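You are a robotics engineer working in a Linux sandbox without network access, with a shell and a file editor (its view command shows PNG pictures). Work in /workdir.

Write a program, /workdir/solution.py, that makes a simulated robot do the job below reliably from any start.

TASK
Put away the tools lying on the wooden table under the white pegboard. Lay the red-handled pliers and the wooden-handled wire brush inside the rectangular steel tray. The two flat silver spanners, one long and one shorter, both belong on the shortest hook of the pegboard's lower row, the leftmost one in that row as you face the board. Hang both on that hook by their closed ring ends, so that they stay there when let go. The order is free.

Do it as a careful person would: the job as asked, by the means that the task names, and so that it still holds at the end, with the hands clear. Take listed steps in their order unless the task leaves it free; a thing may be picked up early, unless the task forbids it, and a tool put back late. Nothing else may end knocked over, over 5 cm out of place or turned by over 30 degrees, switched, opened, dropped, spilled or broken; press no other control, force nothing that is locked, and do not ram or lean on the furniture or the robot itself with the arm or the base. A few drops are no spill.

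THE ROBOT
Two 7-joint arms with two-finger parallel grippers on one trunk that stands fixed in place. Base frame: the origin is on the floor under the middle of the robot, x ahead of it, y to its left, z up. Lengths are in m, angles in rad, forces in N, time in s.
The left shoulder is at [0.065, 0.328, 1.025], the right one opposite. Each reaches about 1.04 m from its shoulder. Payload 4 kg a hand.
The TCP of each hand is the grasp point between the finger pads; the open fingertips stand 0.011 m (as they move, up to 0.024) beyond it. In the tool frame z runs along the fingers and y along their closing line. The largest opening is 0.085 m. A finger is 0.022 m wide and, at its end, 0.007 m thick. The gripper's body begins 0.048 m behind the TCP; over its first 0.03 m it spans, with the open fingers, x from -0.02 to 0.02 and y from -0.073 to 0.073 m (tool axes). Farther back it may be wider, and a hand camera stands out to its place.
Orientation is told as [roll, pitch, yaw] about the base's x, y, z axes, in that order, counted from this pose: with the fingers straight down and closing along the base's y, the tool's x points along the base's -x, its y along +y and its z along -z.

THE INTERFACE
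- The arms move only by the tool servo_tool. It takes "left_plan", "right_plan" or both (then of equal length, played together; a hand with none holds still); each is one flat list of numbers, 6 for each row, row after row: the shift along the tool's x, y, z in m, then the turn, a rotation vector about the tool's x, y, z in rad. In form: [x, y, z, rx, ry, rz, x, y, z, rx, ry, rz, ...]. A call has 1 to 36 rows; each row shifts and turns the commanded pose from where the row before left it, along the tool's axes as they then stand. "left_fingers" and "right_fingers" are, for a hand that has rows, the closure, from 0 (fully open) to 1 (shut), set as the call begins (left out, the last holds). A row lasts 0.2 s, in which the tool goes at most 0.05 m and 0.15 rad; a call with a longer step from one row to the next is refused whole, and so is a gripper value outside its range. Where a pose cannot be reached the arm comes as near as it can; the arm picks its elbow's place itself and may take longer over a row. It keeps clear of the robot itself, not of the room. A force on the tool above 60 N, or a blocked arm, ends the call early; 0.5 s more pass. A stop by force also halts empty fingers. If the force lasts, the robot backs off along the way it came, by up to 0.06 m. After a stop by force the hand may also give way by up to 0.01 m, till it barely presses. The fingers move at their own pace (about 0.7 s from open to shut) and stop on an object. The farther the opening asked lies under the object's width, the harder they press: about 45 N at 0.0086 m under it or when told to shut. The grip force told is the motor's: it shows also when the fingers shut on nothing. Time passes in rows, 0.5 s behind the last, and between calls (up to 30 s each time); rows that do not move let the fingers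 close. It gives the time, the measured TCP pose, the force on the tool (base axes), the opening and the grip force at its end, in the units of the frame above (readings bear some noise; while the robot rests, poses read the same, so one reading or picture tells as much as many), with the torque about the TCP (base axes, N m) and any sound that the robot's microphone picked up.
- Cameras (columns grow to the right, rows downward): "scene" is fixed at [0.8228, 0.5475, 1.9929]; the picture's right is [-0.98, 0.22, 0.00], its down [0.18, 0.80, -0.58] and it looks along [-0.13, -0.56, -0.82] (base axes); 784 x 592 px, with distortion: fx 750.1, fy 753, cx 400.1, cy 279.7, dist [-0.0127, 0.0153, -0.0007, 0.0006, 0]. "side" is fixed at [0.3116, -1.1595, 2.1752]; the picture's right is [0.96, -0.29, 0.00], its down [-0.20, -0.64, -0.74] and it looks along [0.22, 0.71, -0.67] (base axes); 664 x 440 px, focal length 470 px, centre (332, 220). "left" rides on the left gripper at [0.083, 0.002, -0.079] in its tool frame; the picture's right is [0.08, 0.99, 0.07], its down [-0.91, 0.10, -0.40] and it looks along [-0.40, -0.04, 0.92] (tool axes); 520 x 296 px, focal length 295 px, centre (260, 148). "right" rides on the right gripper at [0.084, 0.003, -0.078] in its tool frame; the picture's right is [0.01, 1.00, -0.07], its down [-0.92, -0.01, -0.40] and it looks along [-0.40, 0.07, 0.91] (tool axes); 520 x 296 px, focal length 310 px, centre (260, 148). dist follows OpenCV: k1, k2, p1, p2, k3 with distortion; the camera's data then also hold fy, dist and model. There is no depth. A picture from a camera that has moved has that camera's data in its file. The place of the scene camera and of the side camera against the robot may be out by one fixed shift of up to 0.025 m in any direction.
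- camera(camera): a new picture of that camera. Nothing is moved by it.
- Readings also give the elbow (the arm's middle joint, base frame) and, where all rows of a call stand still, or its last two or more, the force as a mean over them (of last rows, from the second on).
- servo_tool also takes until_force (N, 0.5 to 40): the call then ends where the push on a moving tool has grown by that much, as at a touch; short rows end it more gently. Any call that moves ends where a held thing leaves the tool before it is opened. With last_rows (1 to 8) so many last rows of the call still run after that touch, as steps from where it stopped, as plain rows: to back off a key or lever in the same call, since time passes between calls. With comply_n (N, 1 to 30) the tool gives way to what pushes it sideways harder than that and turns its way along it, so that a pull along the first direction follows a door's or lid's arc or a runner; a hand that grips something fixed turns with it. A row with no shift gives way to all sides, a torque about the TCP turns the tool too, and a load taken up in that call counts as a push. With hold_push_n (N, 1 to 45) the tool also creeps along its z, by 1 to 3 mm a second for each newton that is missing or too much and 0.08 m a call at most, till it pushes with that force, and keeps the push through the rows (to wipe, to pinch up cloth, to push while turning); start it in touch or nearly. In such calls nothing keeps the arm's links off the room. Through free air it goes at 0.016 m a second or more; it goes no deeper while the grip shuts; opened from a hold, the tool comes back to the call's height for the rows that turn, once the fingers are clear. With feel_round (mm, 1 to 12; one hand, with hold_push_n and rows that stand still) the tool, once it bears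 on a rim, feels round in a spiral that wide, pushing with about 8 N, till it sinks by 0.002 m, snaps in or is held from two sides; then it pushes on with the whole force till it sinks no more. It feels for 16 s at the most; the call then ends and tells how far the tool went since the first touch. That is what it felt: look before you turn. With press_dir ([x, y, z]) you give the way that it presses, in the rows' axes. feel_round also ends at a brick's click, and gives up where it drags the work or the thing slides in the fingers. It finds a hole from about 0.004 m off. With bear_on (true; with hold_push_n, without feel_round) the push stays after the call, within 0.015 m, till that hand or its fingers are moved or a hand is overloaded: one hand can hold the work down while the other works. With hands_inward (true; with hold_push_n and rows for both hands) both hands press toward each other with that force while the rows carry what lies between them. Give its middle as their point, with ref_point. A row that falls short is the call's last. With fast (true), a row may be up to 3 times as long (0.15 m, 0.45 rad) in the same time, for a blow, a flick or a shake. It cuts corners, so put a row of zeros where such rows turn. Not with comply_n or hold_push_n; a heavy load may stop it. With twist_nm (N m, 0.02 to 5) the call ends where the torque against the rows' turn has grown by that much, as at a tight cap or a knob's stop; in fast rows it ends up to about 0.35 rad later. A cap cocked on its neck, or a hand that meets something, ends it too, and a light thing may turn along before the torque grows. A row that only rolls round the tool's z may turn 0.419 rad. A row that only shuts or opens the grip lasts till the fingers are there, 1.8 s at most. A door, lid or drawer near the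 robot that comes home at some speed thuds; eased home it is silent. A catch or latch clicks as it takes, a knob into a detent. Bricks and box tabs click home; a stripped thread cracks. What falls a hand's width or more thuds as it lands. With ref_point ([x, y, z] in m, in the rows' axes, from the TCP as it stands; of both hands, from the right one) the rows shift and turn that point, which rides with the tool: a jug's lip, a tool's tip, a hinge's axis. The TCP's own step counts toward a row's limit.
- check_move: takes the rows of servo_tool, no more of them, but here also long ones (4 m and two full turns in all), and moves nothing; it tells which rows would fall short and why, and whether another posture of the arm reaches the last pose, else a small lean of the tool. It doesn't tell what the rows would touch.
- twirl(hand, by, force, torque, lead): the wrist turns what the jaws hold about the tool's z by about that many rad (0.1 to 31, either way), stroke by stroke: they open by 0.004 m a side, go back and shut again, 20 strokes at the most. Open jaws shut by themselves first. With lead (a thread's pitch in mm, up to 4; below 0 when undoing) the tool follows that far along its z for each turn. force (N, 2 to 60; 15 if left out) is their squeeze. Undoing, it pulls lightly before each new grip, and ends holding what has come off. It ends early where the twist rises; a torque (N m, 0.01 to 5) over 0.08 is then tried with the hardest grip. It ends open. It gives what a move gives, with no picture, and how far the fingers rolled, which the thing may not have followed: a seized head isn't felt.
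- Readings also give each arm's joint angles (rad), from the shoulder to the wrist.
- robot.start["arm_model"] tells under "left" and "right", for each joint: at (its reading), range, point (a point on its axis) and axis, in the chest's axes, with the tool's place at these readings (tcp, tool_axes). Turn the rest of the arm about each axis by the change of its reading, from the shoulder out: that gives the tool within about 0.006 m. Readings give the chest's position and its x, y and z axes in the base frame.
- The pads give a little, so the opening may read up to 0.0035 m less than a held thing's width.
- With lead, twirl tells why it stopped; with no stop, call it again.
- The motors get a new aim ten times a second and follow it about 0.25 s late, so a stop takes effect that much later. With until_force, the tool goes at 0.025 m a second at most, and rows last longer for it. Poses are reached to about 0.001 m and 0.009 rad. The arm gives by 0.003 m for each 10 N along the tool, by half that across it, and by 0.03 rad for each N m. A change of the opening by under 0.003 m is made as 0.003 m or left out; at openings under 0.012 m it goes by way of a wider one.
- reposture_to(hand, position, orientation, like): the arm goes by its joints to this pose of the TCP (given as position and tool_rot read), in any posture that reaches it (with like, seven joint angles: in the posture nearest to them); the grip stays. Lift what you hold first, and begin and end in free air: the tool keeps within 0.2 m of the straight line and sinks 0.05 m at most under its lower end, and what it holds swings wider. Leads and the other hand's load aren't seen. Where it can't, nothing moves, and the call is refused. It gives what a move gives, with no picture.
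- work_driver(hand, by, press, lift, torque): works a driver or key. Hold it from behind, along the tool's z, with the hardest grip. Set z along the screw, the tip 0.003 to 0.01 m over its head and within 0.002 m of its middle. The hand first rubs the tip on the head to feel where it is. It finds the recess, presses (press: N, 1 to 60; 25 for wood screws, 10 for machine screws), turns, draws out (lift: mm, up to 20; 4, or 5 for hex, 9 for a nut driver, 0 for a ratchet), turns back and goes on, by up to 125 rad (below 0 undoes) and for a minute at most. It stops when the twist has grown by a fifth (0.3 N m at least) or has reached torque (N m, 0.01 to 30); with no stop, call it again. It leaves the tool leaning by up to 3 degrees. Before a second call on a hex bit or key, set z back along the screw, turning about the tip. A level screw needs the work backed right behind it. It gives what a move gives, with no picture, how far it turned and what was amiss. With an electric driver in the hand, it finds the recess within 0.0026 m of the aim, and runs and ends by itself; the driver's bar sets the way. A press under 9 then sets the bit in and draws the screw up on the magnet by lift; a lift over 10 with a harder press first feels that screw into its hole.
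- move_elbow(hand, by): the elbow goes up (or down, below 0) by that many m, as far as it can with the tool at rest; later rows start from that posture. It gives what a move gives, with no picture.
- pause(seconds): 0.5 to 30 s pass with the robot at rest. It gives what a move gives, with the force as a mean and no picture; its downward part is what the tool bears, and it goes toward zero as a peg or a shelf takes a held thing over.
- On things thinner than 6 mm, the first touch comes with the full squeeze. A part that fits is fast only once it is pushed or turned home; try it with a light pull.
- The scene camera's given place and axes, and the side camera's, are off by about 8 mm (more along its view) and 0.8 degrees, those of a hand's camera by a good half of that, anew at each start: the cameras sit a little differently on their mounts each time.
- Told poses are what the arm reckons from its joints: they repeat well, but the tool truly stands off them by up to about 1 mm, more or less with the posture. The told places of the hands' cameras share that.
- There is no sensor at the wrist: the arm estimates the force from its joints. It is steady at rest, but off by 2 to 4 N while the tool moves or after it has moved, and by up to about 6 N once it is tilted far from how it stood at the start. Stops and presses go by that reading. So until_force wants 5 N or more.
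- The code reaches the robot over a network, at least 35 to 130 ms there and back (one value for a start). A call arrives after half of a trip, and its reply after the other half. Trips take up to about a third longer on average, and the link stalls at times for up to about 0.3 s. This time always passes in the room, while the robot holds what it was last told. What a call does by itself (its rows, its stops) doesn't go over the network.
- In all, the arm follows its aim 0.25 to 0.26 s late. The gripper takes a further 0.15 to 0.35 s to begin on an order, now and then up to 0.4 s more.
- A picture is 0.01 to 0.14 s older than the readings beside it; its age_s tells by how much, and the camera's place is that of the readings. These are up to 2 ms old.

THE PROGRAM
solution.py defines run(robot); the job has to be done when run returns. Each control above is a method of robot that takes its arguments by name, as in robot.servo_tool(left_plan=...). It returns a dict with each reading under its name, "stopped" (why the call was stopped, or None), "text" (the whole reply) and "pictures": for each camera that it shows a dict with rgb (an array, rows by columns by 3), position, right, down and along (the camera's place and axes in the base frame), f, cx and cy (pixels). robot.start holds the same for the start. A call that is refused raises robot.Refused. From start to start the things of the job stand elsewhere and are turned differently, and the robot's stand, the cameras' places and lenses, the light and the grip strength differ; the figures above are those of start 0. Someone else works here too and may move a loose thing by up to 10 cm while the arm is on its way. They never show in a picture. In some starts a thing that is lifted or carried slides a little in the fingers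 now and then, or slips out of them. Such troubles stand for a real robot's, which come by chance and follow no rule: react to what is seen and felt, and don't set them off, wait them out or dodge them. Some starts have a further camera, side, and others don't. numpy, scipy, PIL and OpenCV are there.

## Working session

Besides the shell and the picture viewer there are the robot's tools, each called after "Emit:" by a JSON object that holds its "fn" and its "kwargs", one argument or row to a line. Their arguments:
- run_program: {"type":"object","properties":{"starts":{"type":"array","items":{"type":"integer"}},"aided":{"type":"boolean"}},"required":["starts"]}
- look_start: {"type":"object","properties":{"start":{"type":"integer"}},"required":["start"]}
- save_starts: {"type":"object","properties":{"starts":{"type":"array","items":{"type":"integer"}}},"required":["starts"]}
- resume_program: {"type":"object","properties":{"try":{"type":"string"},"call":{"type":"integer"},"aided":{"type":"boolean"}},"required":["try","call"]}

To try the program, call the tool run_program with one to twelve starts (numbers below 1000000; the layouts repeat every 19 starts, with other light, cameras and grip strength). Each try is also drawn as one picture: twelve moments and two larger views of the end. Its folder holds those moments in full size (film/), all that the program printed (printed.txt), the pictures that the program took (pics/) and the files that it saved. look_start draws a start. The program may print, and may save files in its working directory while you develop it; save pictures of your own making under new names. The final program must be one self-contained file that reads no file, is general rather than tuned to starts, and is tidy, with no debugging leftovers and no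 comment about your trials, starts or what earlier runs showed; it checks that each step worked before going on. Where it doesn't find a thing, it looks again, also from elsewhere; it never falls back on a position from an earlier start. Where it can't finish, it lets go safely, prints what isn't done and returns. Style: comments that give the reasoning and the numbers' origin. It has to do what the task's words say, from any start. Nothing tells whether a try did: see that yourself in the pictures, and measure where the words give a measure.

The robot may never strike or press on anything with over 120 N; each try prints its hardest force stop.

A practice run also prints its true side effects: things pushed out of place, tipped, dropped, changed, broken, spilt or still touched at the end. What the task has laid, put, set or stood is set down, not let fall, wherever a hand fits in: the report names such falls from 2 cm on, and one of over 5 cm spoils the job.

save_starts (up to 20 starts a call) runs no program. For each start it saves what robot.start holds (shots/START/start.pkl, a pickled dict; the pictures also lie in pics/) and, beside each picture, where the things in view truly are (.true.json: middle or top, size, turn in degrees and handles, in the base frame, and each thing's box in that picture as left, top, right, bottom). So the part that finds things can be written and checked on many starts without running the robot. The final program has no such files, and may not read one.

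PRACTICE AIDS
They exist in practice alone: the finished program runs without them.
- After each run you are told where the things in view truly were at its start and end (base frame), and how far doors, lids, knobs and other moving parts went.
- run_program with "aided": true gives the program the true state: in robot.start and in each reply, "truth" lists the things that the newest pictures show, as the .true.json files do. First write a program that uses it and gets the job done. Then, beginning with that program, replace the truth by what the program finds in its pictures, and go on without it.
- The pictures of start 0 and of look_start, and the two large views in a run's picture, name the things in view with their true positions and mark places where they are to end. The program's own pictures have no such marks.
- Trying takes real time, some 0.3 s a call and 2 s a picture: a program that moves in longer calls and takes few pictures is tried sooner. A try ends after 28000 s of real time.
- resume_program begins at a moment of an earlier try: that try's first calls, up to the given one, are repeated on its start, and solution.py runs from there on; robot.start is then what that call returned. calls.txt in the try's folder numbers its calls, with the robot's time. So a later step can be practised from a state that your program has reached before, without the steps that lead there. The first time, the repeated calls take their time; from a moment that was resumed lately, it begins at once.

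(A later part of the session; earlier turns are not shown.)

Emit:
{"fn": "run_program", "kwargs": {
  "starts": [0,6,11],
  "aided": true
}}

```text
start 0: the program ran to its end; ended at 181 s after 100 calls; force stops 0; side effects: none; picture: runs/010_start0/film.png
truly, at the start (base frame, m): pliers middle [0.437, -0.12, 0.769], turned 107.0 degrees; sample tray middle [0.558, -0.471, 0.783], turned 99.0 degrees; wire brush middle [0.699, 0.032, 0.781], turned -120.0 degrees; spanner middle [0.513, 0.017, 0.767], turned 108.0 degrees; bottom left pegboard hook top [1.025, 0.258, 1.423], turned -91.0 degrees; spanner middle [0.707, -0.185, 0.765], turned 23.0 degrees; intake form middle [0.582, 0.281, 0.761], its own corners [[0.473, 0.351, 0.761], [0.48, 0.203, 0.761], [0.69, 0.212, 0.761], [0.683, 0.36, 0.761]], 100% lying open
truly, at the end (base frame, m): pliers middle [0.437, -0.12, 0.769], turned 107.0 degrees; sample tray middle [0.558, -0.471, 0.783], turned 99.0 degrees; wire brush middle [0.699, 0.032, 0.781], turned -120.0 degrees; spanner middle [0.513, 0.017, 0.767], turned 108.0 degrees; bottom left pegboard hook top [1.025, 0.258, 1.423], turned -91.0 degrees; spanner middle [0.707, -0.185, 0.765], turned 23.0 degrees
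REF [-0.13 -0.01 -0.38  1.48 -0.09  0.3   0.29] [-0.57  0.31 -1.05  1.77 -0.23 -0.74  0.62]
REF [-0.35  0.18 -0.72  1.61 -0.18 -0.22  0.49] [-0.57  0.31 -1.05  1.77 -0.23 -0.74  0.62]
REF [-0.26  0.27 -0.88  1.08  0.87  0.5   0.3 ] [-0.02  0.37 -0.44  1.49  0.37 -0.4  -0.25]
REF [-0.03  0.38 -0.44  1.48  0.37 -0.4  -0.25] [ 0.21  0.47  0.    1.9  -0.13 -1.3  -0.81]
REF [ 0.18  0.56  0.01  1.88  0.13 -1.44  0.61] [ 0.22  0.87 -0.42  0.69 -0.96 -0.85  1.52]
REF [-0.05  0.7  -0.02  0.51 -0.57  0.54  0.98] [-0.33  0.89 -0.41  0.65 -1.58  0.65  1.89]
REF [-0.2   0.8  -0.26  0.57 -1.04  0.58  1.44] [-0.33  0.89 -0.41  0.65 -1.58  0.65  1.89]
REF [-0.09  0.97 -0.19  0.73 -0.86 -0.18  0.9 ] [ 0.14  1.03  0.    0.84 -0.16 -1.02 -0.03]
REF [ 0.07  0.02 -0.31  1.41 -0.22  0.25  0.37] [-0.07  0.39 -0.84  1.64 -0.45 -0.84  0.76]
REF [ 0.07  0.02 -0.31  1.41 -0.22  0.25  0.37] [-0.    0.21 -0.57  1.52 -0.33 -0.29  0.56]
REF [-0.22  0.46 -1.26  1.09 -1.43 -0.75  1.14] [ 0.13  0.57 -0.63  1.72 -0.2  -1.12  1.54]
REF [ 0.15  0.59 -0.6   1.7  -0.2  -1.12  1.52] [ 0.21  0.76 -0.51  1.68 -0.14 -1.56 -0.01]
31

start 6: the program ran to its end; ended at 207 s after 126 calls; force stops 0; side effects: none; picture: runs/010_start6/film.png
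truly, at the start (base frame, m): pliers middle [0.362, 0.512, 0.766], turned -54.0 degrees; sample tray middle [0.794, 0.184, 0.781], turned -169.0 degrees; wire brush middle [0.56, 0.623, 0.779], turned -51.0 degrees; spanner middle [0.467, 0.54, 0.764], turned 131.0 degrees; bottom left pegboard hook top [0.6, 1.011, 1.42], turned -47.0 degrees; spanner middle [0.536, 0.565, 0.763], turned 129.0 degrees
truly, at the end (base frame, m): pliers middle [0.362, 0.512, 0.766], turned -54.0 degrees; sample tray middle [0.794, 0.184, 0.781], turned -169.0 degrees; wire brush middle [0.56, 0.623, 0.779], turned -51.0 degrees; spanner middle [0.467, 0.54, 0.764], turned 131.0 degrees; bottom left pegboard hook top [0.6, 1.011, 1.42], turned -47.0 degrees; spanner middle [0.536, 0.565, 0.763], turned 129.0 degrees
REF [ 0.37  0.03  1.01  1.67  0.31  0.13 -0.58] [ 0.58  0.49  1.88  2.1   0.34 -1.08 -0.93]
REF [ 0.34 -0.24  0.79  1.54  0.66  0.21  0.31] [-0.06  0.39  0.93  2.23 -0.15 -1.41 -1.37]
REF [ 0.56 -0.11  1.12  2.1   1.28 -0.32 -1.87] [-0.06  0.39  0.93  2.23 -0.15 -1.41 -1.37]
REF [ 0.2   0.09  0.96  2.19  0.56 -0.85 -1.57] [-0.06  0.39  0.93  2.23 -0.15 -1.41 -1.37]
REF [-1.18  0.48 -0.02  1.   -1.5   0.65  1.76] [-1.28  0.75  0.    0.95 -2.07  1.12  1.87]
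REF [-1.24  0.61 -0.02  0.98 -1.77  0.88  1.81] [-1.28  0.75  0.    0.95 -2.07  1.12  1.87]
REF [-1.09  0.79  0.01  1.13 -0.98 -0.13  0.65] [-0.9   0.82  0.    1.31 -0.02 -1.38 -0.43]
REF [ 0.01 -0.35  0.02  1.2  -0.    1.33  0.01] [ 0.46  0.12 -0.28  1.22 -0.23  0.26  0.4 ]
REF [ 0.22 -0.12 -0.14  1.21 -0.13  0.78  0.21] [ 0.46  0.12 -0.28  1.22 -0.23  0.26  0.4 ]
REF [ 0.41  0.13 -0.33  1.22 -0.21  0.25  0.38] [ 0.9   0.59 -0.57  1.24 -0.46 -0.82  0.79]
REF [ 0.41  0.13 -0.33  1.22 -0.21  0.25  0.38] [ 0.66  0.36 -0.45  1.23 -0.33 -0.29  0.59]
REF [ 0.66  0.37 -0.44  1.21 -0.35 -0.28  0.6 ] [ 0.9   0.59 -0.57  1.24 -0.46 -0.82  0.79]
REF [ 0.66  0.37 -0.44  1.21 -0.35 -0.28  0.6 ] [ 0.78  0.48 -0.5   1.22 -0.4  -0.55  0.69]
REF [ 0.72  0.45 -0.48  1.21 -0.26 -0.44  0.52] [ 0.9   0.59 -0.57  1.24 -0.46 -0.82  0.79]
REF [ 0.85  0.52 -0.44  1.24 -0.33 -0.61  0.57] [ 0.63  0.54 -0.61  1.33 -0.22 -0.72  0.52]
REF [ 0.85  0.52 -0.44  1.24 -0.33 -0.61  0.57] [ 0.74  0.53 -0.52  1.28 -0.28 -0.66  0.54]
REF [ 1.06  0.46  0.04  0.44  0.44  0.73 -1.24] [ 1.29  0.87  0.    1.26 -0.19 -1.12  1.2 ]
REF [ 1.06  0.46  0.04  0.44  0.44  0.73 -1.24] [ 1.17  0.66  0.02  0.85  0.13 -0.19 -0.02]
REF [ 1.06  0.46  0.04  0.44  0.44  0.73 -1.24] [ 1.11  0.56  0.03  0.64  0.29  0.27 -0.63]
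REF [ 1.04  0.56 -0.16  0.64  0.53  0.29 -0.76] [ 1.17  0.66  0.02  0.85  0.13 -0.19 -0.02]
REF [ 1.21  0.59  0.25  0.87  0.78 -0.16 -0.91] [ 1.29  0.87  0.    1.26 -0.19 -1.12  1.2 ]
REF [ 1.21  0.59  0.25  0.87  0.78 -0.16 -0.91] [ 1.25  0.73  0.12  1.07  0.3  -0.64  0.15]
REF [ 1.43  0.69  0.71  1.03  0.43 -0.6  -0.6 ] [ 1.29  0.87  0.    1.26 -0.19 -1.12  1.2 ]
REF [ 0.62  0.21 -0.03  0.96  0.04  1.08 -0.04] [ 1.26  0.77  0.    0.72  0.05  0.84 -0.05]
REF [ 0.93  0.49 -0.03  0.85  0.06  0.95 -0.05] [ 1.26  0.77  0.    0.72  0.05  0.84 -0.05]
REF [ 1.07  0.63 -0.06  0.78  0.09  0.9  -0.07] [ 1.26  0.77  0.    0.72  0.05  0.84 -0.05]
31

start 11: the program crashed; ended at 3395 s after 10857 calls; force stops 0; side effects: none; picture: runs/010_start11/film.png
truly, at the start (base frame, m): pliers middle [0.304, -0.433, 0.773], turned 60.0 degrees; sample tray middle [0.14, -0.837, 0.788], turned -117.0 degrees; wire brush middle [0.512, -0.591, 0.785], turned 51.0 degrees; spanner middle [0.406, -0.45, 0.771], turned 53.0 degrees; bottom left pegboard hook top [0.933, -0.536, 1.427], turned -131.0 degrees; spanner middle [0.44, -0.517, 0.77], turned 46.0 degrees; jaw crusher hopper lid middle [0.505, 0.639, 0.935], turned to -0.0 degrees (shut 0.0, open 100.0); intake form middle [0.606, -0.237, 0.766], its own corners [[0.566, -0.115, 0.766], [0.477, -0.234, 0.765], [0.645, -0.36, 0.765], [0.734, -0.241, 0.765]], 100% lying open
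truly, at the end (base frame, m): pliers middle [0.304, -0.433, 0.773], turned 60.0 degrees; sample tray middle [0.14, -0.837, 0.788], turned -117.0 degrees; wire brush middle [0.512, -0.591, 0.785], turned 51.0 degrees; spanner middle [0.406, -0.45, 0.771], turned 53.0 degrees; bottom left pegboard hook top [0.933, -0.536, 1.427], turned -131.0 degrees; spanner middle [0.44, -0.517, 0.77], turned 46.0 degrees
truly, parts that move: jaw crusher hopper lid turns from 0 (shut) to 100 (open) degrees: -0 at the start, -0 to -0 on the way, -0 at the end
+1)
    ~~~~~~~~^^^^^^^^^^^^^^^^^^^^^^^^
  File "solution.py", line 202, in joints
    s.joints((s.q+q)/2,None,depth+1);s.joints(q,P,depth+1)
    ~~~~~~~~^^^^^^^^^^^^^^^^^^^^^^^^
  File "solution.py", line 200, in joints
    print('REF',s.q.round(2),q.round(2))
    ~~~~~^^^^^^^^^^^^^^^^^^^^^^^^^^^^^^^
    return array2string(a, max_line_width, precision, suppress_small, ' ', "")
    return _array2string(a, options, separator, prefix)
    return f(self, *args, **kwargs)
    format_function = _get_format_function(data, **options)
    return formatdict['float']()
           ~~~~~~~~~~~~~~~~~~~^^
    'float': lambda: FloatingFormat(
                     ~~~~~~~~~~~~~~^
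        data, precision, floatmode, suppress, sign, legacy=legacy),
        ^^^^^^^^^^^^^^^^^^^^^^^^^^^^^^^^^^^^^^^^^^^^^^^^^^^^^^^^^^
    self.fillFormat(data)
    ~~~~~~~~~~~~~~~^^^^^^
    max_val = np.max(abs_non_zero)
    return _wrapreduction(a, np.maximum, 'max', axis, None, out,
                          keepdims=keepdims, initial=initial, where=where)
RecursionError: maximum recursion depth exceeded
```

```bash
cd /workdir/dev; ls -la . parts; cat parts/10_geom.py parts/20_kin.py
```

```text
.:
total 25448
drwxr-xr-x 3 agent agent    4096 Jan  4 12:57 .
drwxr-xr-x 7 agent agent    4096 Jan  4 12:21 ..
-rw-r--r-- 1 agent agent 2622542 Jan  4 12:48 a.png
-rw-r--r-- 1 agent agent    3328 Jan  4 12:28 ba0.py
-rw-r--r-- 1 agent agent    2923 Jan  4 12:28 ba5.pkl
-rw-r--r-- 1 agent agent    3690 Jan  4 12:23 base0.py
-rw-r--r-- 1 agent agent    1254 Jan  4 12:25 e1.py
-rw-r--r-- 1 agent agent     863 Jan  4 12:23 e2.py
-rw-r--r-- 1 agent agent    2291 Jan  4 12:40 e3.py
-rw-r--r-- 1 agent agent    1916 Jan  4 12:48 e4.py
-rw-r--r-- 1 agent agent    2329 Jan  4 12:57 e5.py
-rw-r--r-- 1 agent agent    3411 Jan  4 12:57 exparm.py
-rw-r--r-- 1 agent agent     766 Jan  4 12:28 hk0.py
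-rw-r--r-- 1 agent agent    1200 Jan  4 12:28 hk1.py
-rw-r--r-- 1 agent agent 4402612 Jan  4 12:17 m_scene_0.png
-rw-r--r-- 1 agent agent 4176464 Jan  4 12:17 m_scene_12.png
-rw-r--r-- 1 agent agent  743958 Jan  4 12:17 m_scene_18.png
-rw-r--r-- 1 agent agent 4643672 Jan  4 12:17 m_scene_6.png
-rw-r--r-- 1 agent agent 2933413 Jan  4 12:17 m_side_0.png
-rw-r--r-- 1 agent agent 2941899 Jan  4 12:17 m_side_12.png
-rw-r--r-- 1 agent agent  505282 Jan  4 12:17 m_side_18.png
-rw-r--r-- 1 agent agent 3002941 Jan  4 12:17 m_side_6.png
drwxr-xr-x 2 agent agent    4096 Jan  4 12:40 parts
-rw-r--r-- 1 agent agent     524 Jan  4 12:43 show.py
-rw-r--r-- 1 agent agent     857 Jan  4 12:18 util.py

parts:
total 20
drwxr-xr-x 2 agent agent 4096 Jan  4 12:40 .
drwxr-xr-x 3 agent agent 4096 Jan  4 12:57 ..
-rw-r--r-- 1 agent agent 2322 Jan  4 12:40 10_geom.py
-rw-r--r-- 1 agent agent 4893 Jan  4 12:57 20_kin.py
import warnings

import cv2
import numpy as np
from scipy import ndimage
from scipy.optimize import least_squares, minimize
from scipy.spatial import cKDTree
from scipy.spatial.transform import Rotation

# --------------------------------------------------------------------------------------
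# Geometry. A pose is a 4 x 4 matrix in the base frame; lengths are in m, angles in rad.
# --------------------------------------------------------------------------------------

X, Y, Z = np.eye(3)
DEG = np.pi / 180
FINGERS_DOWN = np.diag([-1.0, 1.0, -1.0])  # the pose from which tool_rot is counted


def unit(v):
    return v / np.linalg.norm(v, axis=-1, keepdims=True)


def shift(x=0.0, y=0.0, z=0.0):
    """A translation, or a stack of them if given arrays."""
    xyz = np.stack(np.broadcast_arrays(x, y, z), -1)
    pose = np.tile(np.eye(4), xyz.shape[:-1] + (1, 1))
    pose[..., :3, 3] = xyz
    return pose


def turn(axis, angle):
    """A rotation about X, Y or Z, or a stack of them if given an array of angles."""
    i, j = (np.argmax(axis) + 1) % 3, (np.argmax(axis) + 2) % 3
    pose = np.tile(np.eye(4), np.shape(angle) + (1, 1))
    pose[..., i, i] = pose[..., j, j] = np.cos(angle)
    pose[..., j, i] = np.sin(angle)
    pose[..., i, j] = -np.sin(angle)
    return pose


def pose_of(position, axes):
    pose = shift(*position)
    pose[:3, :3] = axes
    return pose


def nudge(v):
    """The pose of six numbers: a shift and a rotation vector."""
    return pose_of(v[:3], Rotation.from_rotvec(v[3:]).as_matrix())


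def step_between(a, b):
    """The six numbers that lead from pose a to pose b, in a's axes."""
    d = np.linalg.inv(a) @ b
    return np.r_[d[:3, 3], Rotation.from_matrix(d[:3, :3]).as_rotvec()]


def place(pose, points):
    """Points (n x 3) given in a pose's axes, or in those of a stack of poses."""
    return np.asarray(points) @ np.swapaxes(pose[..., :3, :3], -1, -2) + pose[..., None, :3, 3]


def within(pose, points):
    """The inverse of place, for one pose and any array of points."""
    return (points - pose[:3, 3]) @ pose[:3, :3]


def heading(pose):
    return np.arctan2(pose[1, 0], pose[0, 0])


def lattice(*axes):
    """Every combination of the given values, one to a row."""
    return np.stack(np.meshgrid(*axes, indexing="ij"), -1).reshape(-1, len(axes))


# --------------------------------------------------------------------------------------
# Kinematics. The hook and the tray lie at the limit of reach, so postures are chosen here
# rather than left to the arm.
# --------------------------------------------------------------------------------------

SWIVELS = np.arange(-80, 81, 20) * DEG  # of the elbow about the shoulder-wrist line; 0 is up


class Kinematics:
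    """The arm as ball shoulder, hinge elbow and ball wrist. That neglects the links' side
    offsets of 6 mm, which is good enough to choose postures: the robot solves the exact
    pose itself."""

    def __init__(self, model, chest):
        # Turn all joints to zero: the arm then stands upright, with axes z y z y z y z.
        points = np.vstack([model["point"], model["tcp"]]) + chest
        axes = np.vstack([model["axis"], model["tool_axes"]])
        for i, angle in enumerate(model["at"]):
            back = Rotation.from_rotvec(-angle * unit(axes[i]))
            points[i:] = points[i] + back.apply(points[i:] - points[i])
            axes[i:] = back.apply(axes[i:])
        self.signs = np.sign([axes[i] @ (Y if i % 2 else Z) for i in range(7)])
        self.shoulder = np.r_[points[0, :2], points[1, 2]]
        self.upper, self.fore, self.hand = np.diff(points[[1, 3, 5, 7], 2])
        self.flange = pose_of([0, 0, self.hand], np.round(axes[7:].T))
        self.low, self.high = np.array(model["range"]).T

    def forward(self, joints):
        """Tool pose, elbow and wrist for a posture or a stack of postures."""
        a = np.moveaxis(joints * self.signs, -1, 0)
        elbow = shift(*self.shoulder) @ turn(Z, a[0]) @ turn(Y, a[1]) @ shift(z=self.upper)
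        wrist = elbow @ turn(Z, a[2]) @ turn(Y, a[3]) @ shift(z=self.fore)
        tool = wrist @ turn(Z, a[4]) @ turn(Y, a[5]) @ turn(Z, a[6]) @ self.flange
        return tool, elbow[..., :3, 3], wrist[..., :3, 3]

    def to_wrist(self, poses):
        return poses[..., :3, 3] - self.hand * poses[..., :3, 2] - self.shoulder

    def spare_reach(self, poses):
        return self.upper + self.fore - np.linalg.norm(self.to_wrist(poses), axis=-1)

    def inverse(self, poses):
        """Postures (... x choices x 7) for each swivel and both bends of the wrist."""
        wrist = self.to_wrist(poses)[..., None, :]
        span = np.linalg.norm(wrist, axis=-1, keepdims=True)
        out = wrist / span
        up = unit(Z - out * out[..., 2:])
        along = np.clip((self.upper**2 - self.fore**2 + span**2) / (2 * span), 0, self.upper)
        aside = np.cos(SWIVELS)[:, None] * up + np.sin(SWIVELS)[:, None] * np.cross(out, up)
        elbow = along * out + np.sqrt(self.upper**2 - along**2) * aside

        def angles(v):
            flat = np.hypot(v[..., 0], v[..., 1])
            return np.arctan2(v[..., 1], v[..., 0]), np.arctan2(flat, v[..., 2])

        a1, a2 = angles(elbow)
        behind = (elbow * wrist)[..., :2].sum(-1) < 0  # lean back rather than turn round
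        a1, a2 = a1 + np.pi * behind, np.where(behind, -a2, a2)
        undo = turn(Y, -a2) @ turn(Z, -a1)
        a3, a4 = angles((undo[..., :3, :3] @ (wrist - elbow)[..., None])[..., 0])
        rest = turn(Y, -a4) @ turn(Z, -a3) @ undo @ poses[..., None, :, :]
        rest = rest @ np.linalg.inv(self.flange)
        a5, a6 = angles(rest[..., :3, 2])
        a7, _ = angles((turn(Y, -a6) @ turn(Z, -a5) @ rest)[..., :3, 0])
        one = np.stack([a1, a2, a3, a4, a5, a6, a7], -1)
        other = np.stack([a1, a2, a3, a4, a5 + np.pi, -a6, a7 + np.pi], -1)
        return (np.concatenate([one, other], -2) * self.signs + np.pi) % (2 * np.pi) - np.pi

    def follow(self, paths):
        """Postures (... x poses x choices x 7) along paths (... x poses x 4 x 4), and how
        awkward each choice is: infinite where it can't follow."""
        joints = self.inverse(paths)
        room = np.minimum(joints - self.low, self.high - joints)
        cost = (np.clip(1 - room / 0.5, 0, None) ** 2).sum(-1) * 3
        # An upright upper arm is singular; joints 1 and 5 far from zero lead to long ways.
        cost += np.clip(1 - np.abs(joints[..., 1]) / 0.35, 0, None)
        cost += 0.15 * joints[..., 0] ** 2 + 0.1 * joints[..., 4] ** 2
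        cost += 0.5 * np.tile(SWIVELS, 2) ** 2
        cost[(room.min(-1) < 0.1) | (self.spare_reach(paths) < 0.006)[..., None]] = np.inf
        jump = np.abs(np.diff(joints, axis=-3)).max(axis=(-3, -1), initial=0)
        return joints, np.where(jump < 2.5, cost.max(-2) + 0.5 * jump**2, np.inf)

    def effort(self, paths):
        """The cost of the best choice for each of a stack of paths."""
        effort = np.full(len(paths), np.inf)
        near = np.flatnonzero(self.spare_reach(paths).min(-1) > 0)
        for batch in np.array_split(near, len(near) // 2000 + 1):
            effort[batch] = self.follow(paths[batch])[1].min(-1)
        return effort
```

```bash
cd /workdir/dev; cat exparm.py; cat e5.py; cat util.py; cat show.py; cat ba0.py
```

```text
import pickle,time
def truth(l):
    o={}
    for t in l:
        n=t['name']
        if n=='spanner': n='long' if t['size'][0]>0.24 else 'short'
        if 'hook' in n: n='hook'
        o[{'sample tray':'tray','wire brush':'brush'}.get(n,n)]=t
    return o
LOG=[]
class A:
    def __init__(s,robot,h):
        s.r=robot;s.h=h;s.last=robot.start;s.kin=Kinematics(robot.start['arm_model'][h],robot.start['chest position'])
    @property
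    def pose(s): return pose_of(s.last[s.h+'_position'],Rotation.from_euler('xyz',s.last[s.h+'_tool_rot']).as_matrix()@FINGERS_DOWN)
    @property
    def q(s): return np.array(s.last[s.h+'_joint angles'])
    def tell(s,P,tag=''):
        h=s.h;e=step_between(P,s.pose)
        print('%.1f'%s.last['t'],tag,h[0],s.last[h+'_position'],'e',np.round((s.pose-P)[:3,3]*1000,1).tolist(),np.round(e[3:]*1000).tolist(),'q',s.q.round(2).tolist(),'F',s.last[h+'_contact_force'],'w',s.last[h+'_width'],s.last[h+'_finger_force'],s.last['stopped'],[k+str(v) for k,v in s.last.items() if 'sound' in k or 'hear' in k])
    def rp(s,P,q):
        with warnings.catch_warnings():
            warnings.simplefilter('ignore');o=Rotation.from_matrix(P[:3,:3]@FINGERS_DOWN).as_euler('xyz')
        s.last=s.r.reposture_to(hand=s.h,position=P[:3,3].tolist(),orientation=o.tolist(),like=q.tolist())
    def joints(s,q,P=None,depth=0):
        q=np.array(q,float);path=s.kin.forward(np.linspace(s.q,q,21))[0];p=path[:,:3,3]
        dev=np.linalg.norm(p-np.linspace(p[0],p[-1],21),axis=1).max();sink=min(p[0,2],p[-1,2])-p[:,2].min()
        if dev>0.12 or sink>0.03:
            s.joints((s.q+q)/2);return s.joints(q,P)
        P=path[-1] if P is None else P
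        try: s.rp(P,q);s.tell(P,'rp');s.cmd=P
        except s.r.Refused as e:
            print('REF',s.q.round(2),q.round(2))
            if depth>=2: return s.line(P)
            s.joints((s.q+q)/2,None,depth+1);s.joints(q,P,depth+1)
    def go(s,*path):
        j,c=s.kin.follow(np.array(path));c=c+0.03*((j[0]-s.q)**2).sum(-1);k=c.argmin()
        if not np.isfinite(c[k]): return False
        s.joints(j[0,k],path[0]);return True
    def line(s,*path,step=0.03,ang=0.1,grip=None,still=0,tag='ln',**kw):
        rows=[];at=getattr(s,'cmd',s.pose)
        for P in path:
            d=step_between(at,P);n=int(max(1,np.ceil(np.linalg.norm(d[:3])/step),np.ceil(np.linalg.norm(d[3:])/ang)))
            rows+=[step_between(nudge(d*k/n),nudge(d*(k+1)/n)) for k in range(n)];at=P
        rows+=[np.zeros(6)]*still
        if grip is not None: kw[s.h+'_fingers']=float(1-grip/0.085)
        for k in range(0,len(rows),36):
            s.last=s.r.servo_tool(**{s.h+'_plan':np.ravel(rows[k:k+36]).tolist()},**kw)
            if s.last['stopped']: break
        s.tell(at,tag);s.cmd=s.pose if s.last['stopped'] or np.linalg.norm(step_between(at,s.pose)[:3])>0.008 else at
    def pic(s,tag='',cam=None):
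        cam=cam or s.h;r=s.r.camera(camera=cam);c=dict(r['pictures'][cam]);c['tag']=tag;c['cam']=cam;c['tool']=s.pose;c['width']=s.last[s.h+'_width']
        c['truth']=truth(r.get('truth') or []);LOG.append(c);return c
def mount(robot,h):
    c=robot.start['pictures'][h]
    return np.linalg.inv(A(robot,h).pose)@pose_of(c['position'],Rotation.from_matrix(np.c_[c['right'],c['down'],c['along']]).as_matrix())
def gaze(target,dist,az,el,roll=0):
    return shift(*target)@turn(Z,az)@turn(Y,np.pi/2-el)@turn(Z,roll-np.pi/2)@shift(z=-dist)
def run(robot):
    T=truth(robot.start['truth']);zt=T['tray']['foot_top_z'][0]
    A.tell=lambda s,P,tag='':None
    arms=[A(robot,h) for h in ('left','right')]
    READY=np.array([0,-0.35,0,1.2,0,1.33,0.])
    for a in arms:
        a.M=np.linalg.inv(mount(robot,a.h))
        a.joints([0,-0.1,0,1.5,0,1.6,1.57])
        for az in (-0.4,0.4):
            a.joints(READY+[az,0,0,0,0,0,0]);T.update(a.pic('survey')['truth'])
        a.joints(READY)
    for cam in ('scene','side'):
        if cam in robot.start['pictures']: T.update(arms[0].pic('fixed',cam)['truth'])
    if 'hook' not in T: return
    yaw=(T['hook']['yaw']+90)*DEG;H=shift(*T['hook']['top'])@turn(Z,yaw)
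    def best(a,C,pref):
        P=np.array(C)@a.M;c=a.kin.effort(P[:,None])+pref
        return np.isfinite(c.min()) and a.go(P[c.argmin()])
    hang=min(arms,key=lambda a:np.linalg.norm(a.kin.shoulder-H[:3,3]))
    for a in arms:
        aim=place(H,[[0.03,-0.12 if a is hang else -0.25,0]])[0]
        d=(aim-a.kin.shoulder)*[1,1,0];az=np.arctan2(d[1],d[0]);az=yaw+0.6*(az-yaw);D=max(0.45,np.linalg.norm(d)-0.68)
        for dx,daz,el,roll in ((0,0,-0.1,0),(0.12,0,-0.1,0),(0,0.25,-0.3,0.9),(0,-0.25,0.2,-0.9),(0,0.1,0.25,0.5)):
            ds=D+np.arange(0,0.3,0.03)
            if best(a,[gaze(aim,x,az+daz,el,roll)@shift(dx) for x in ds],ds*10): a.pic('board')
        if a is hang:
            for daz,el,roll in ((0.45,-0.15,0),(0,-0.45,0.4),(-0.45,-0.15,0),(0,0.3,-0.3)):
                ds=0.2+np.arange(0,0.2,0.01)
                if best(a,[gaze(H[:3,3],x,yaw+daz,el,roll) for x in ds],ds*30): a.pic('hook')
            a.line(a.pose@shift(z=-0.1))
        a.joints(READY)
        def table(p,dist,tag):
            d=p-a.kin.shoulder;az=np.arctan2(d[1],d[0]);o=lattice(np.arange(-90,91,30)*DEG,np.array([-85,-75,-65,-55])*DEG)
            if best(a,[gaze(p,dist,yaw+u,e)@turn(X,-8*DEG) for u,e in o],o[:,0]**2+4*(o[:,1]+85*DEG)**2): a.pic(tag)
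        for y in (-0.1,-0.4,-0.7): table(place(H,[[-0.38,y,-0.662]])[0],0.55,'table')
        for k in ('tray','pliers','brush','long','short'):
            p=np.array(T[k]['centre'])
            if a is min(arms,key=lambda a:np.linalg.norm(a.kin.shoulder-p)): table(p,0.42 if k=='tray' else 0.32,k)
        a.joints(READY)
    LOG[0]['T']=T
    pickle.dump(LOG,open('log.pkl','wb'));print(len(LOG))
import json,glob,pickle,cv2,numpy as np
def load(i):
    d=pickle.load(open(f'/workdir/shots/{i}/start.pkl','rb'))
    seen={}
    for f in glob.glob(f'/workdir/shots/{i}/pics/*.true.json'):
        for t in json.load(open(f))['things']:
            n=t['name']
            if n=='spanner': n='long' if t['size'][0]>0.24 else 'short'
            if 'hook' in n: n='hook'
            n={'sample tray':'tray','wire brush':'brush'}.get(n,n)
            seen[n]=t
    return d,seen
def proj(c,P):
    P=np.atleast_2d(P)-np.array(c['position'])
    x=P@np.array(c['right']);y=P@np.array(c['down']);z=P@np.array(c['along'])
    x=x/z;y=y/z
    if 'dist' in c:
        k1,k2,p1,p2,k3=c['dist'];r=x*x+y*y
        g=1+k1*r+k2*r*r+k3*r**3
        x,y=x*g+2*p1*x*y+p2*(r+2*x*x),y*g+p1*(r+2*y*y)+2*p2*x*y
    return np.c_[c['f']*x+c['cx'],c.get('fy',c['f'])*y+c['cy']]
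import sys,pickle,cv2,numpy as np,glob
L=pickle.load(open(glob.glob(f'/workdir/runs/{sys.argv[1]}_*/log.pkl')[0],'rb'))
idx=eval(sys.argv[2]) if len(sys.argv)>2 else range(len(L))
n=int(sys.argv[3]) if len(sys.argv)>3 else 3
ims=[]
for k in idx:
    im=cv2.resize(L[k]['rgb'][...,::-1].copy(),(520,296));cv2.putText(im,f"{k} {L[k].get('tag','')}",(5,20),0,.6,(0,0,255),1);ims.append(im)
while len(ims)%n: ims.append(ims[0]*0)
cv2.imwrite('/workdir/dev/a.png',np.vstack([np.hstack(ims[k:k+n]) for k in range(0,len(ims),n)]))
from base0 import *
from scipy.optimize import least_squares
from scipy.spatial import cKDTree
from scipy import ndimage as ndi
def holes(rgb):
    g=cv2.GaussianBlur(rgb.astype(np.float32).mean(2),(0,0),0.8)
    bg=cv2.morphologyEx(g,cv2.MORPH_CLOSE,cv2.getStructuringElement(cv2.MORPH_ELLIPSE,(31,31)))
    d=1-g/bg
    n,lab,st,ce=cv2.connectedComponentsWithStats((d>0.2).astype(np.uint8))
    out=[]
    for i in range(1,n):
        x,y,w,h,a=st[i]
        if a<5 or a>500 or x<3 or y<3 or x+w>g.shape[1]-3 or y+h>g.shape[0]-3 or a<0.55*w*h or max(w,h)>2.5*min(w,h): continue
        s=np.s_[y-3:y+h+3,x-3:x+w+3];m=lab[s]==i
        rim=np.r_[g[s][0],g[s][-1],g[s][:,0],g[s][:,-1]]
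        if d[s][m].max()<0.35 or rim.min()<0.72*rim.max() or rim.mean()<60: continue
        cy,cx=ndi.center_of_mass((d[s]-0.2)*m);out.append([x-3+cx,y-3+cy])
    return np.array(out)
def tool(c):
    h=c['cam'];return np.array(c['read'][h+'_position']),from_rpy(c['read'][h+'_tool_rot'])
def camR(c): return Rot.from_matrix(np.c_[c['right'],c['down'],c['along']]).as_matrix()
def ba(L,H,yaw,usef=False):
    uv=[holes(c['rgb']) for c in L];N=len(L)
    CR=np.array([camR(c) for c in L]);CP=np.array([c['position'] for c in L])
    vi=np.concatenate([[i]*len(u) for i,u in enumerate(uv)]).astype(int);UV=np.vstack(uv)
    def cams(x):
        e=x[9:].reshape(N,6)
        R=CR@rotv(x[3:6])@rotv(e[:,3:]);P=CP+CR@x[:3]+e[:,:3]
        return P,R
    def plane(x):
        P,R=cams(x);a=yaw+x[6];n=np.array([np.cos(a),np.sin(a),0]);l=np.cross(UP,n)
        d=np.einsum('kij,kj->ki',R[vi],np.c_[(UV-[260,148])/(L[0]['f']*(1+x[8])),np.ones(len(UV))])
        t=((H-P[vi])@n+0.033+x[7])/(d@n);X=P[vi]+d*t[:,None]-H
        return np.c_[X@l,X[:,2]],t
    x=np.zeros(9+6*N)
    for rad in (0.008,0.006,0.003):
        X,t=plane(x);ids=-np.ones(len(X),int);cen=[]
        for k in np.argsort(t):
            if t[k]>0.5 or t[k]<0: continue
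            if cen:
                dd=np.linalg.norm(np.array(cen)-X[k],axis=1);j=dd.argmin()
                if dd[j]<rad: ids[k]=j;continue
                if dd[j]<0.014: continue
            ids[k]=len(cen);cen.append(X[k])
        cnt=np.bincount(ids[ids>=0]);ok=(ids>=0)&(cnt[ids]>=2)
        def res(x):
            X,t=plane(x);X=X[ok];w=L[0]['f']/t[ok];i=ids[ok]
            M=np.c_[np.bincount(i,X[:,0]*w*w),np.bincount(i,X[:,1]*w*w)]/np.maximum(np.bincount(i,w*w),1e-9)[:,None]
            return np.r_[((X-M[i])*w[:,None]/0.2).ravel(),x[:3]/0.005,x[3:6]/0.008,x[8]/(0.05 if usef else 1e-5),(x[9:].reshape(N,6)/([0.0004]*3+[0.001]*3)).ravel()]
        r=least_squares(res,x,loss='soft_l1',f_scale=2,x_scale=1e-3,max_nfev=15);x=r.x
    sd=np.sqrt(np.diag(np.linalg.inv(r.jac.T@r.jac)))
    print('n',ok.sum(),'med px',np.median(np.abs(r.fun[:2*ok.sum()]))*0.2,'x',(x[:9]*1e3).round(2),'sd',(sd[:9]*1e3).round(2))
    return x,cams(x)
if __name__=='__main__':
    np.set_printoptions(suppress=True,linewidth=200)
    L=pickle.load(open('../runs/005_start5/log.pkl','rb'))
    H=np.array([0.752,0.723,1.42]);yaw=np.radians(43)
    ba(L[1:16],H,yaw,True)
    ba(L[1:16:2],H,yaw);ba(L[2:16:2],H,yaw)
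    x,(P,R)=ba(L[1:],H,yaw)
    print((x[9:].reshape(-1,6)*1e3).round(2))
    for c in L[:4]:
        p,Rt=tool(c);print(Rt.T@(c['position']-p),c['age_s'])
    pickle.dump((x,P,R),open('ba5.pkl','wb'))
```

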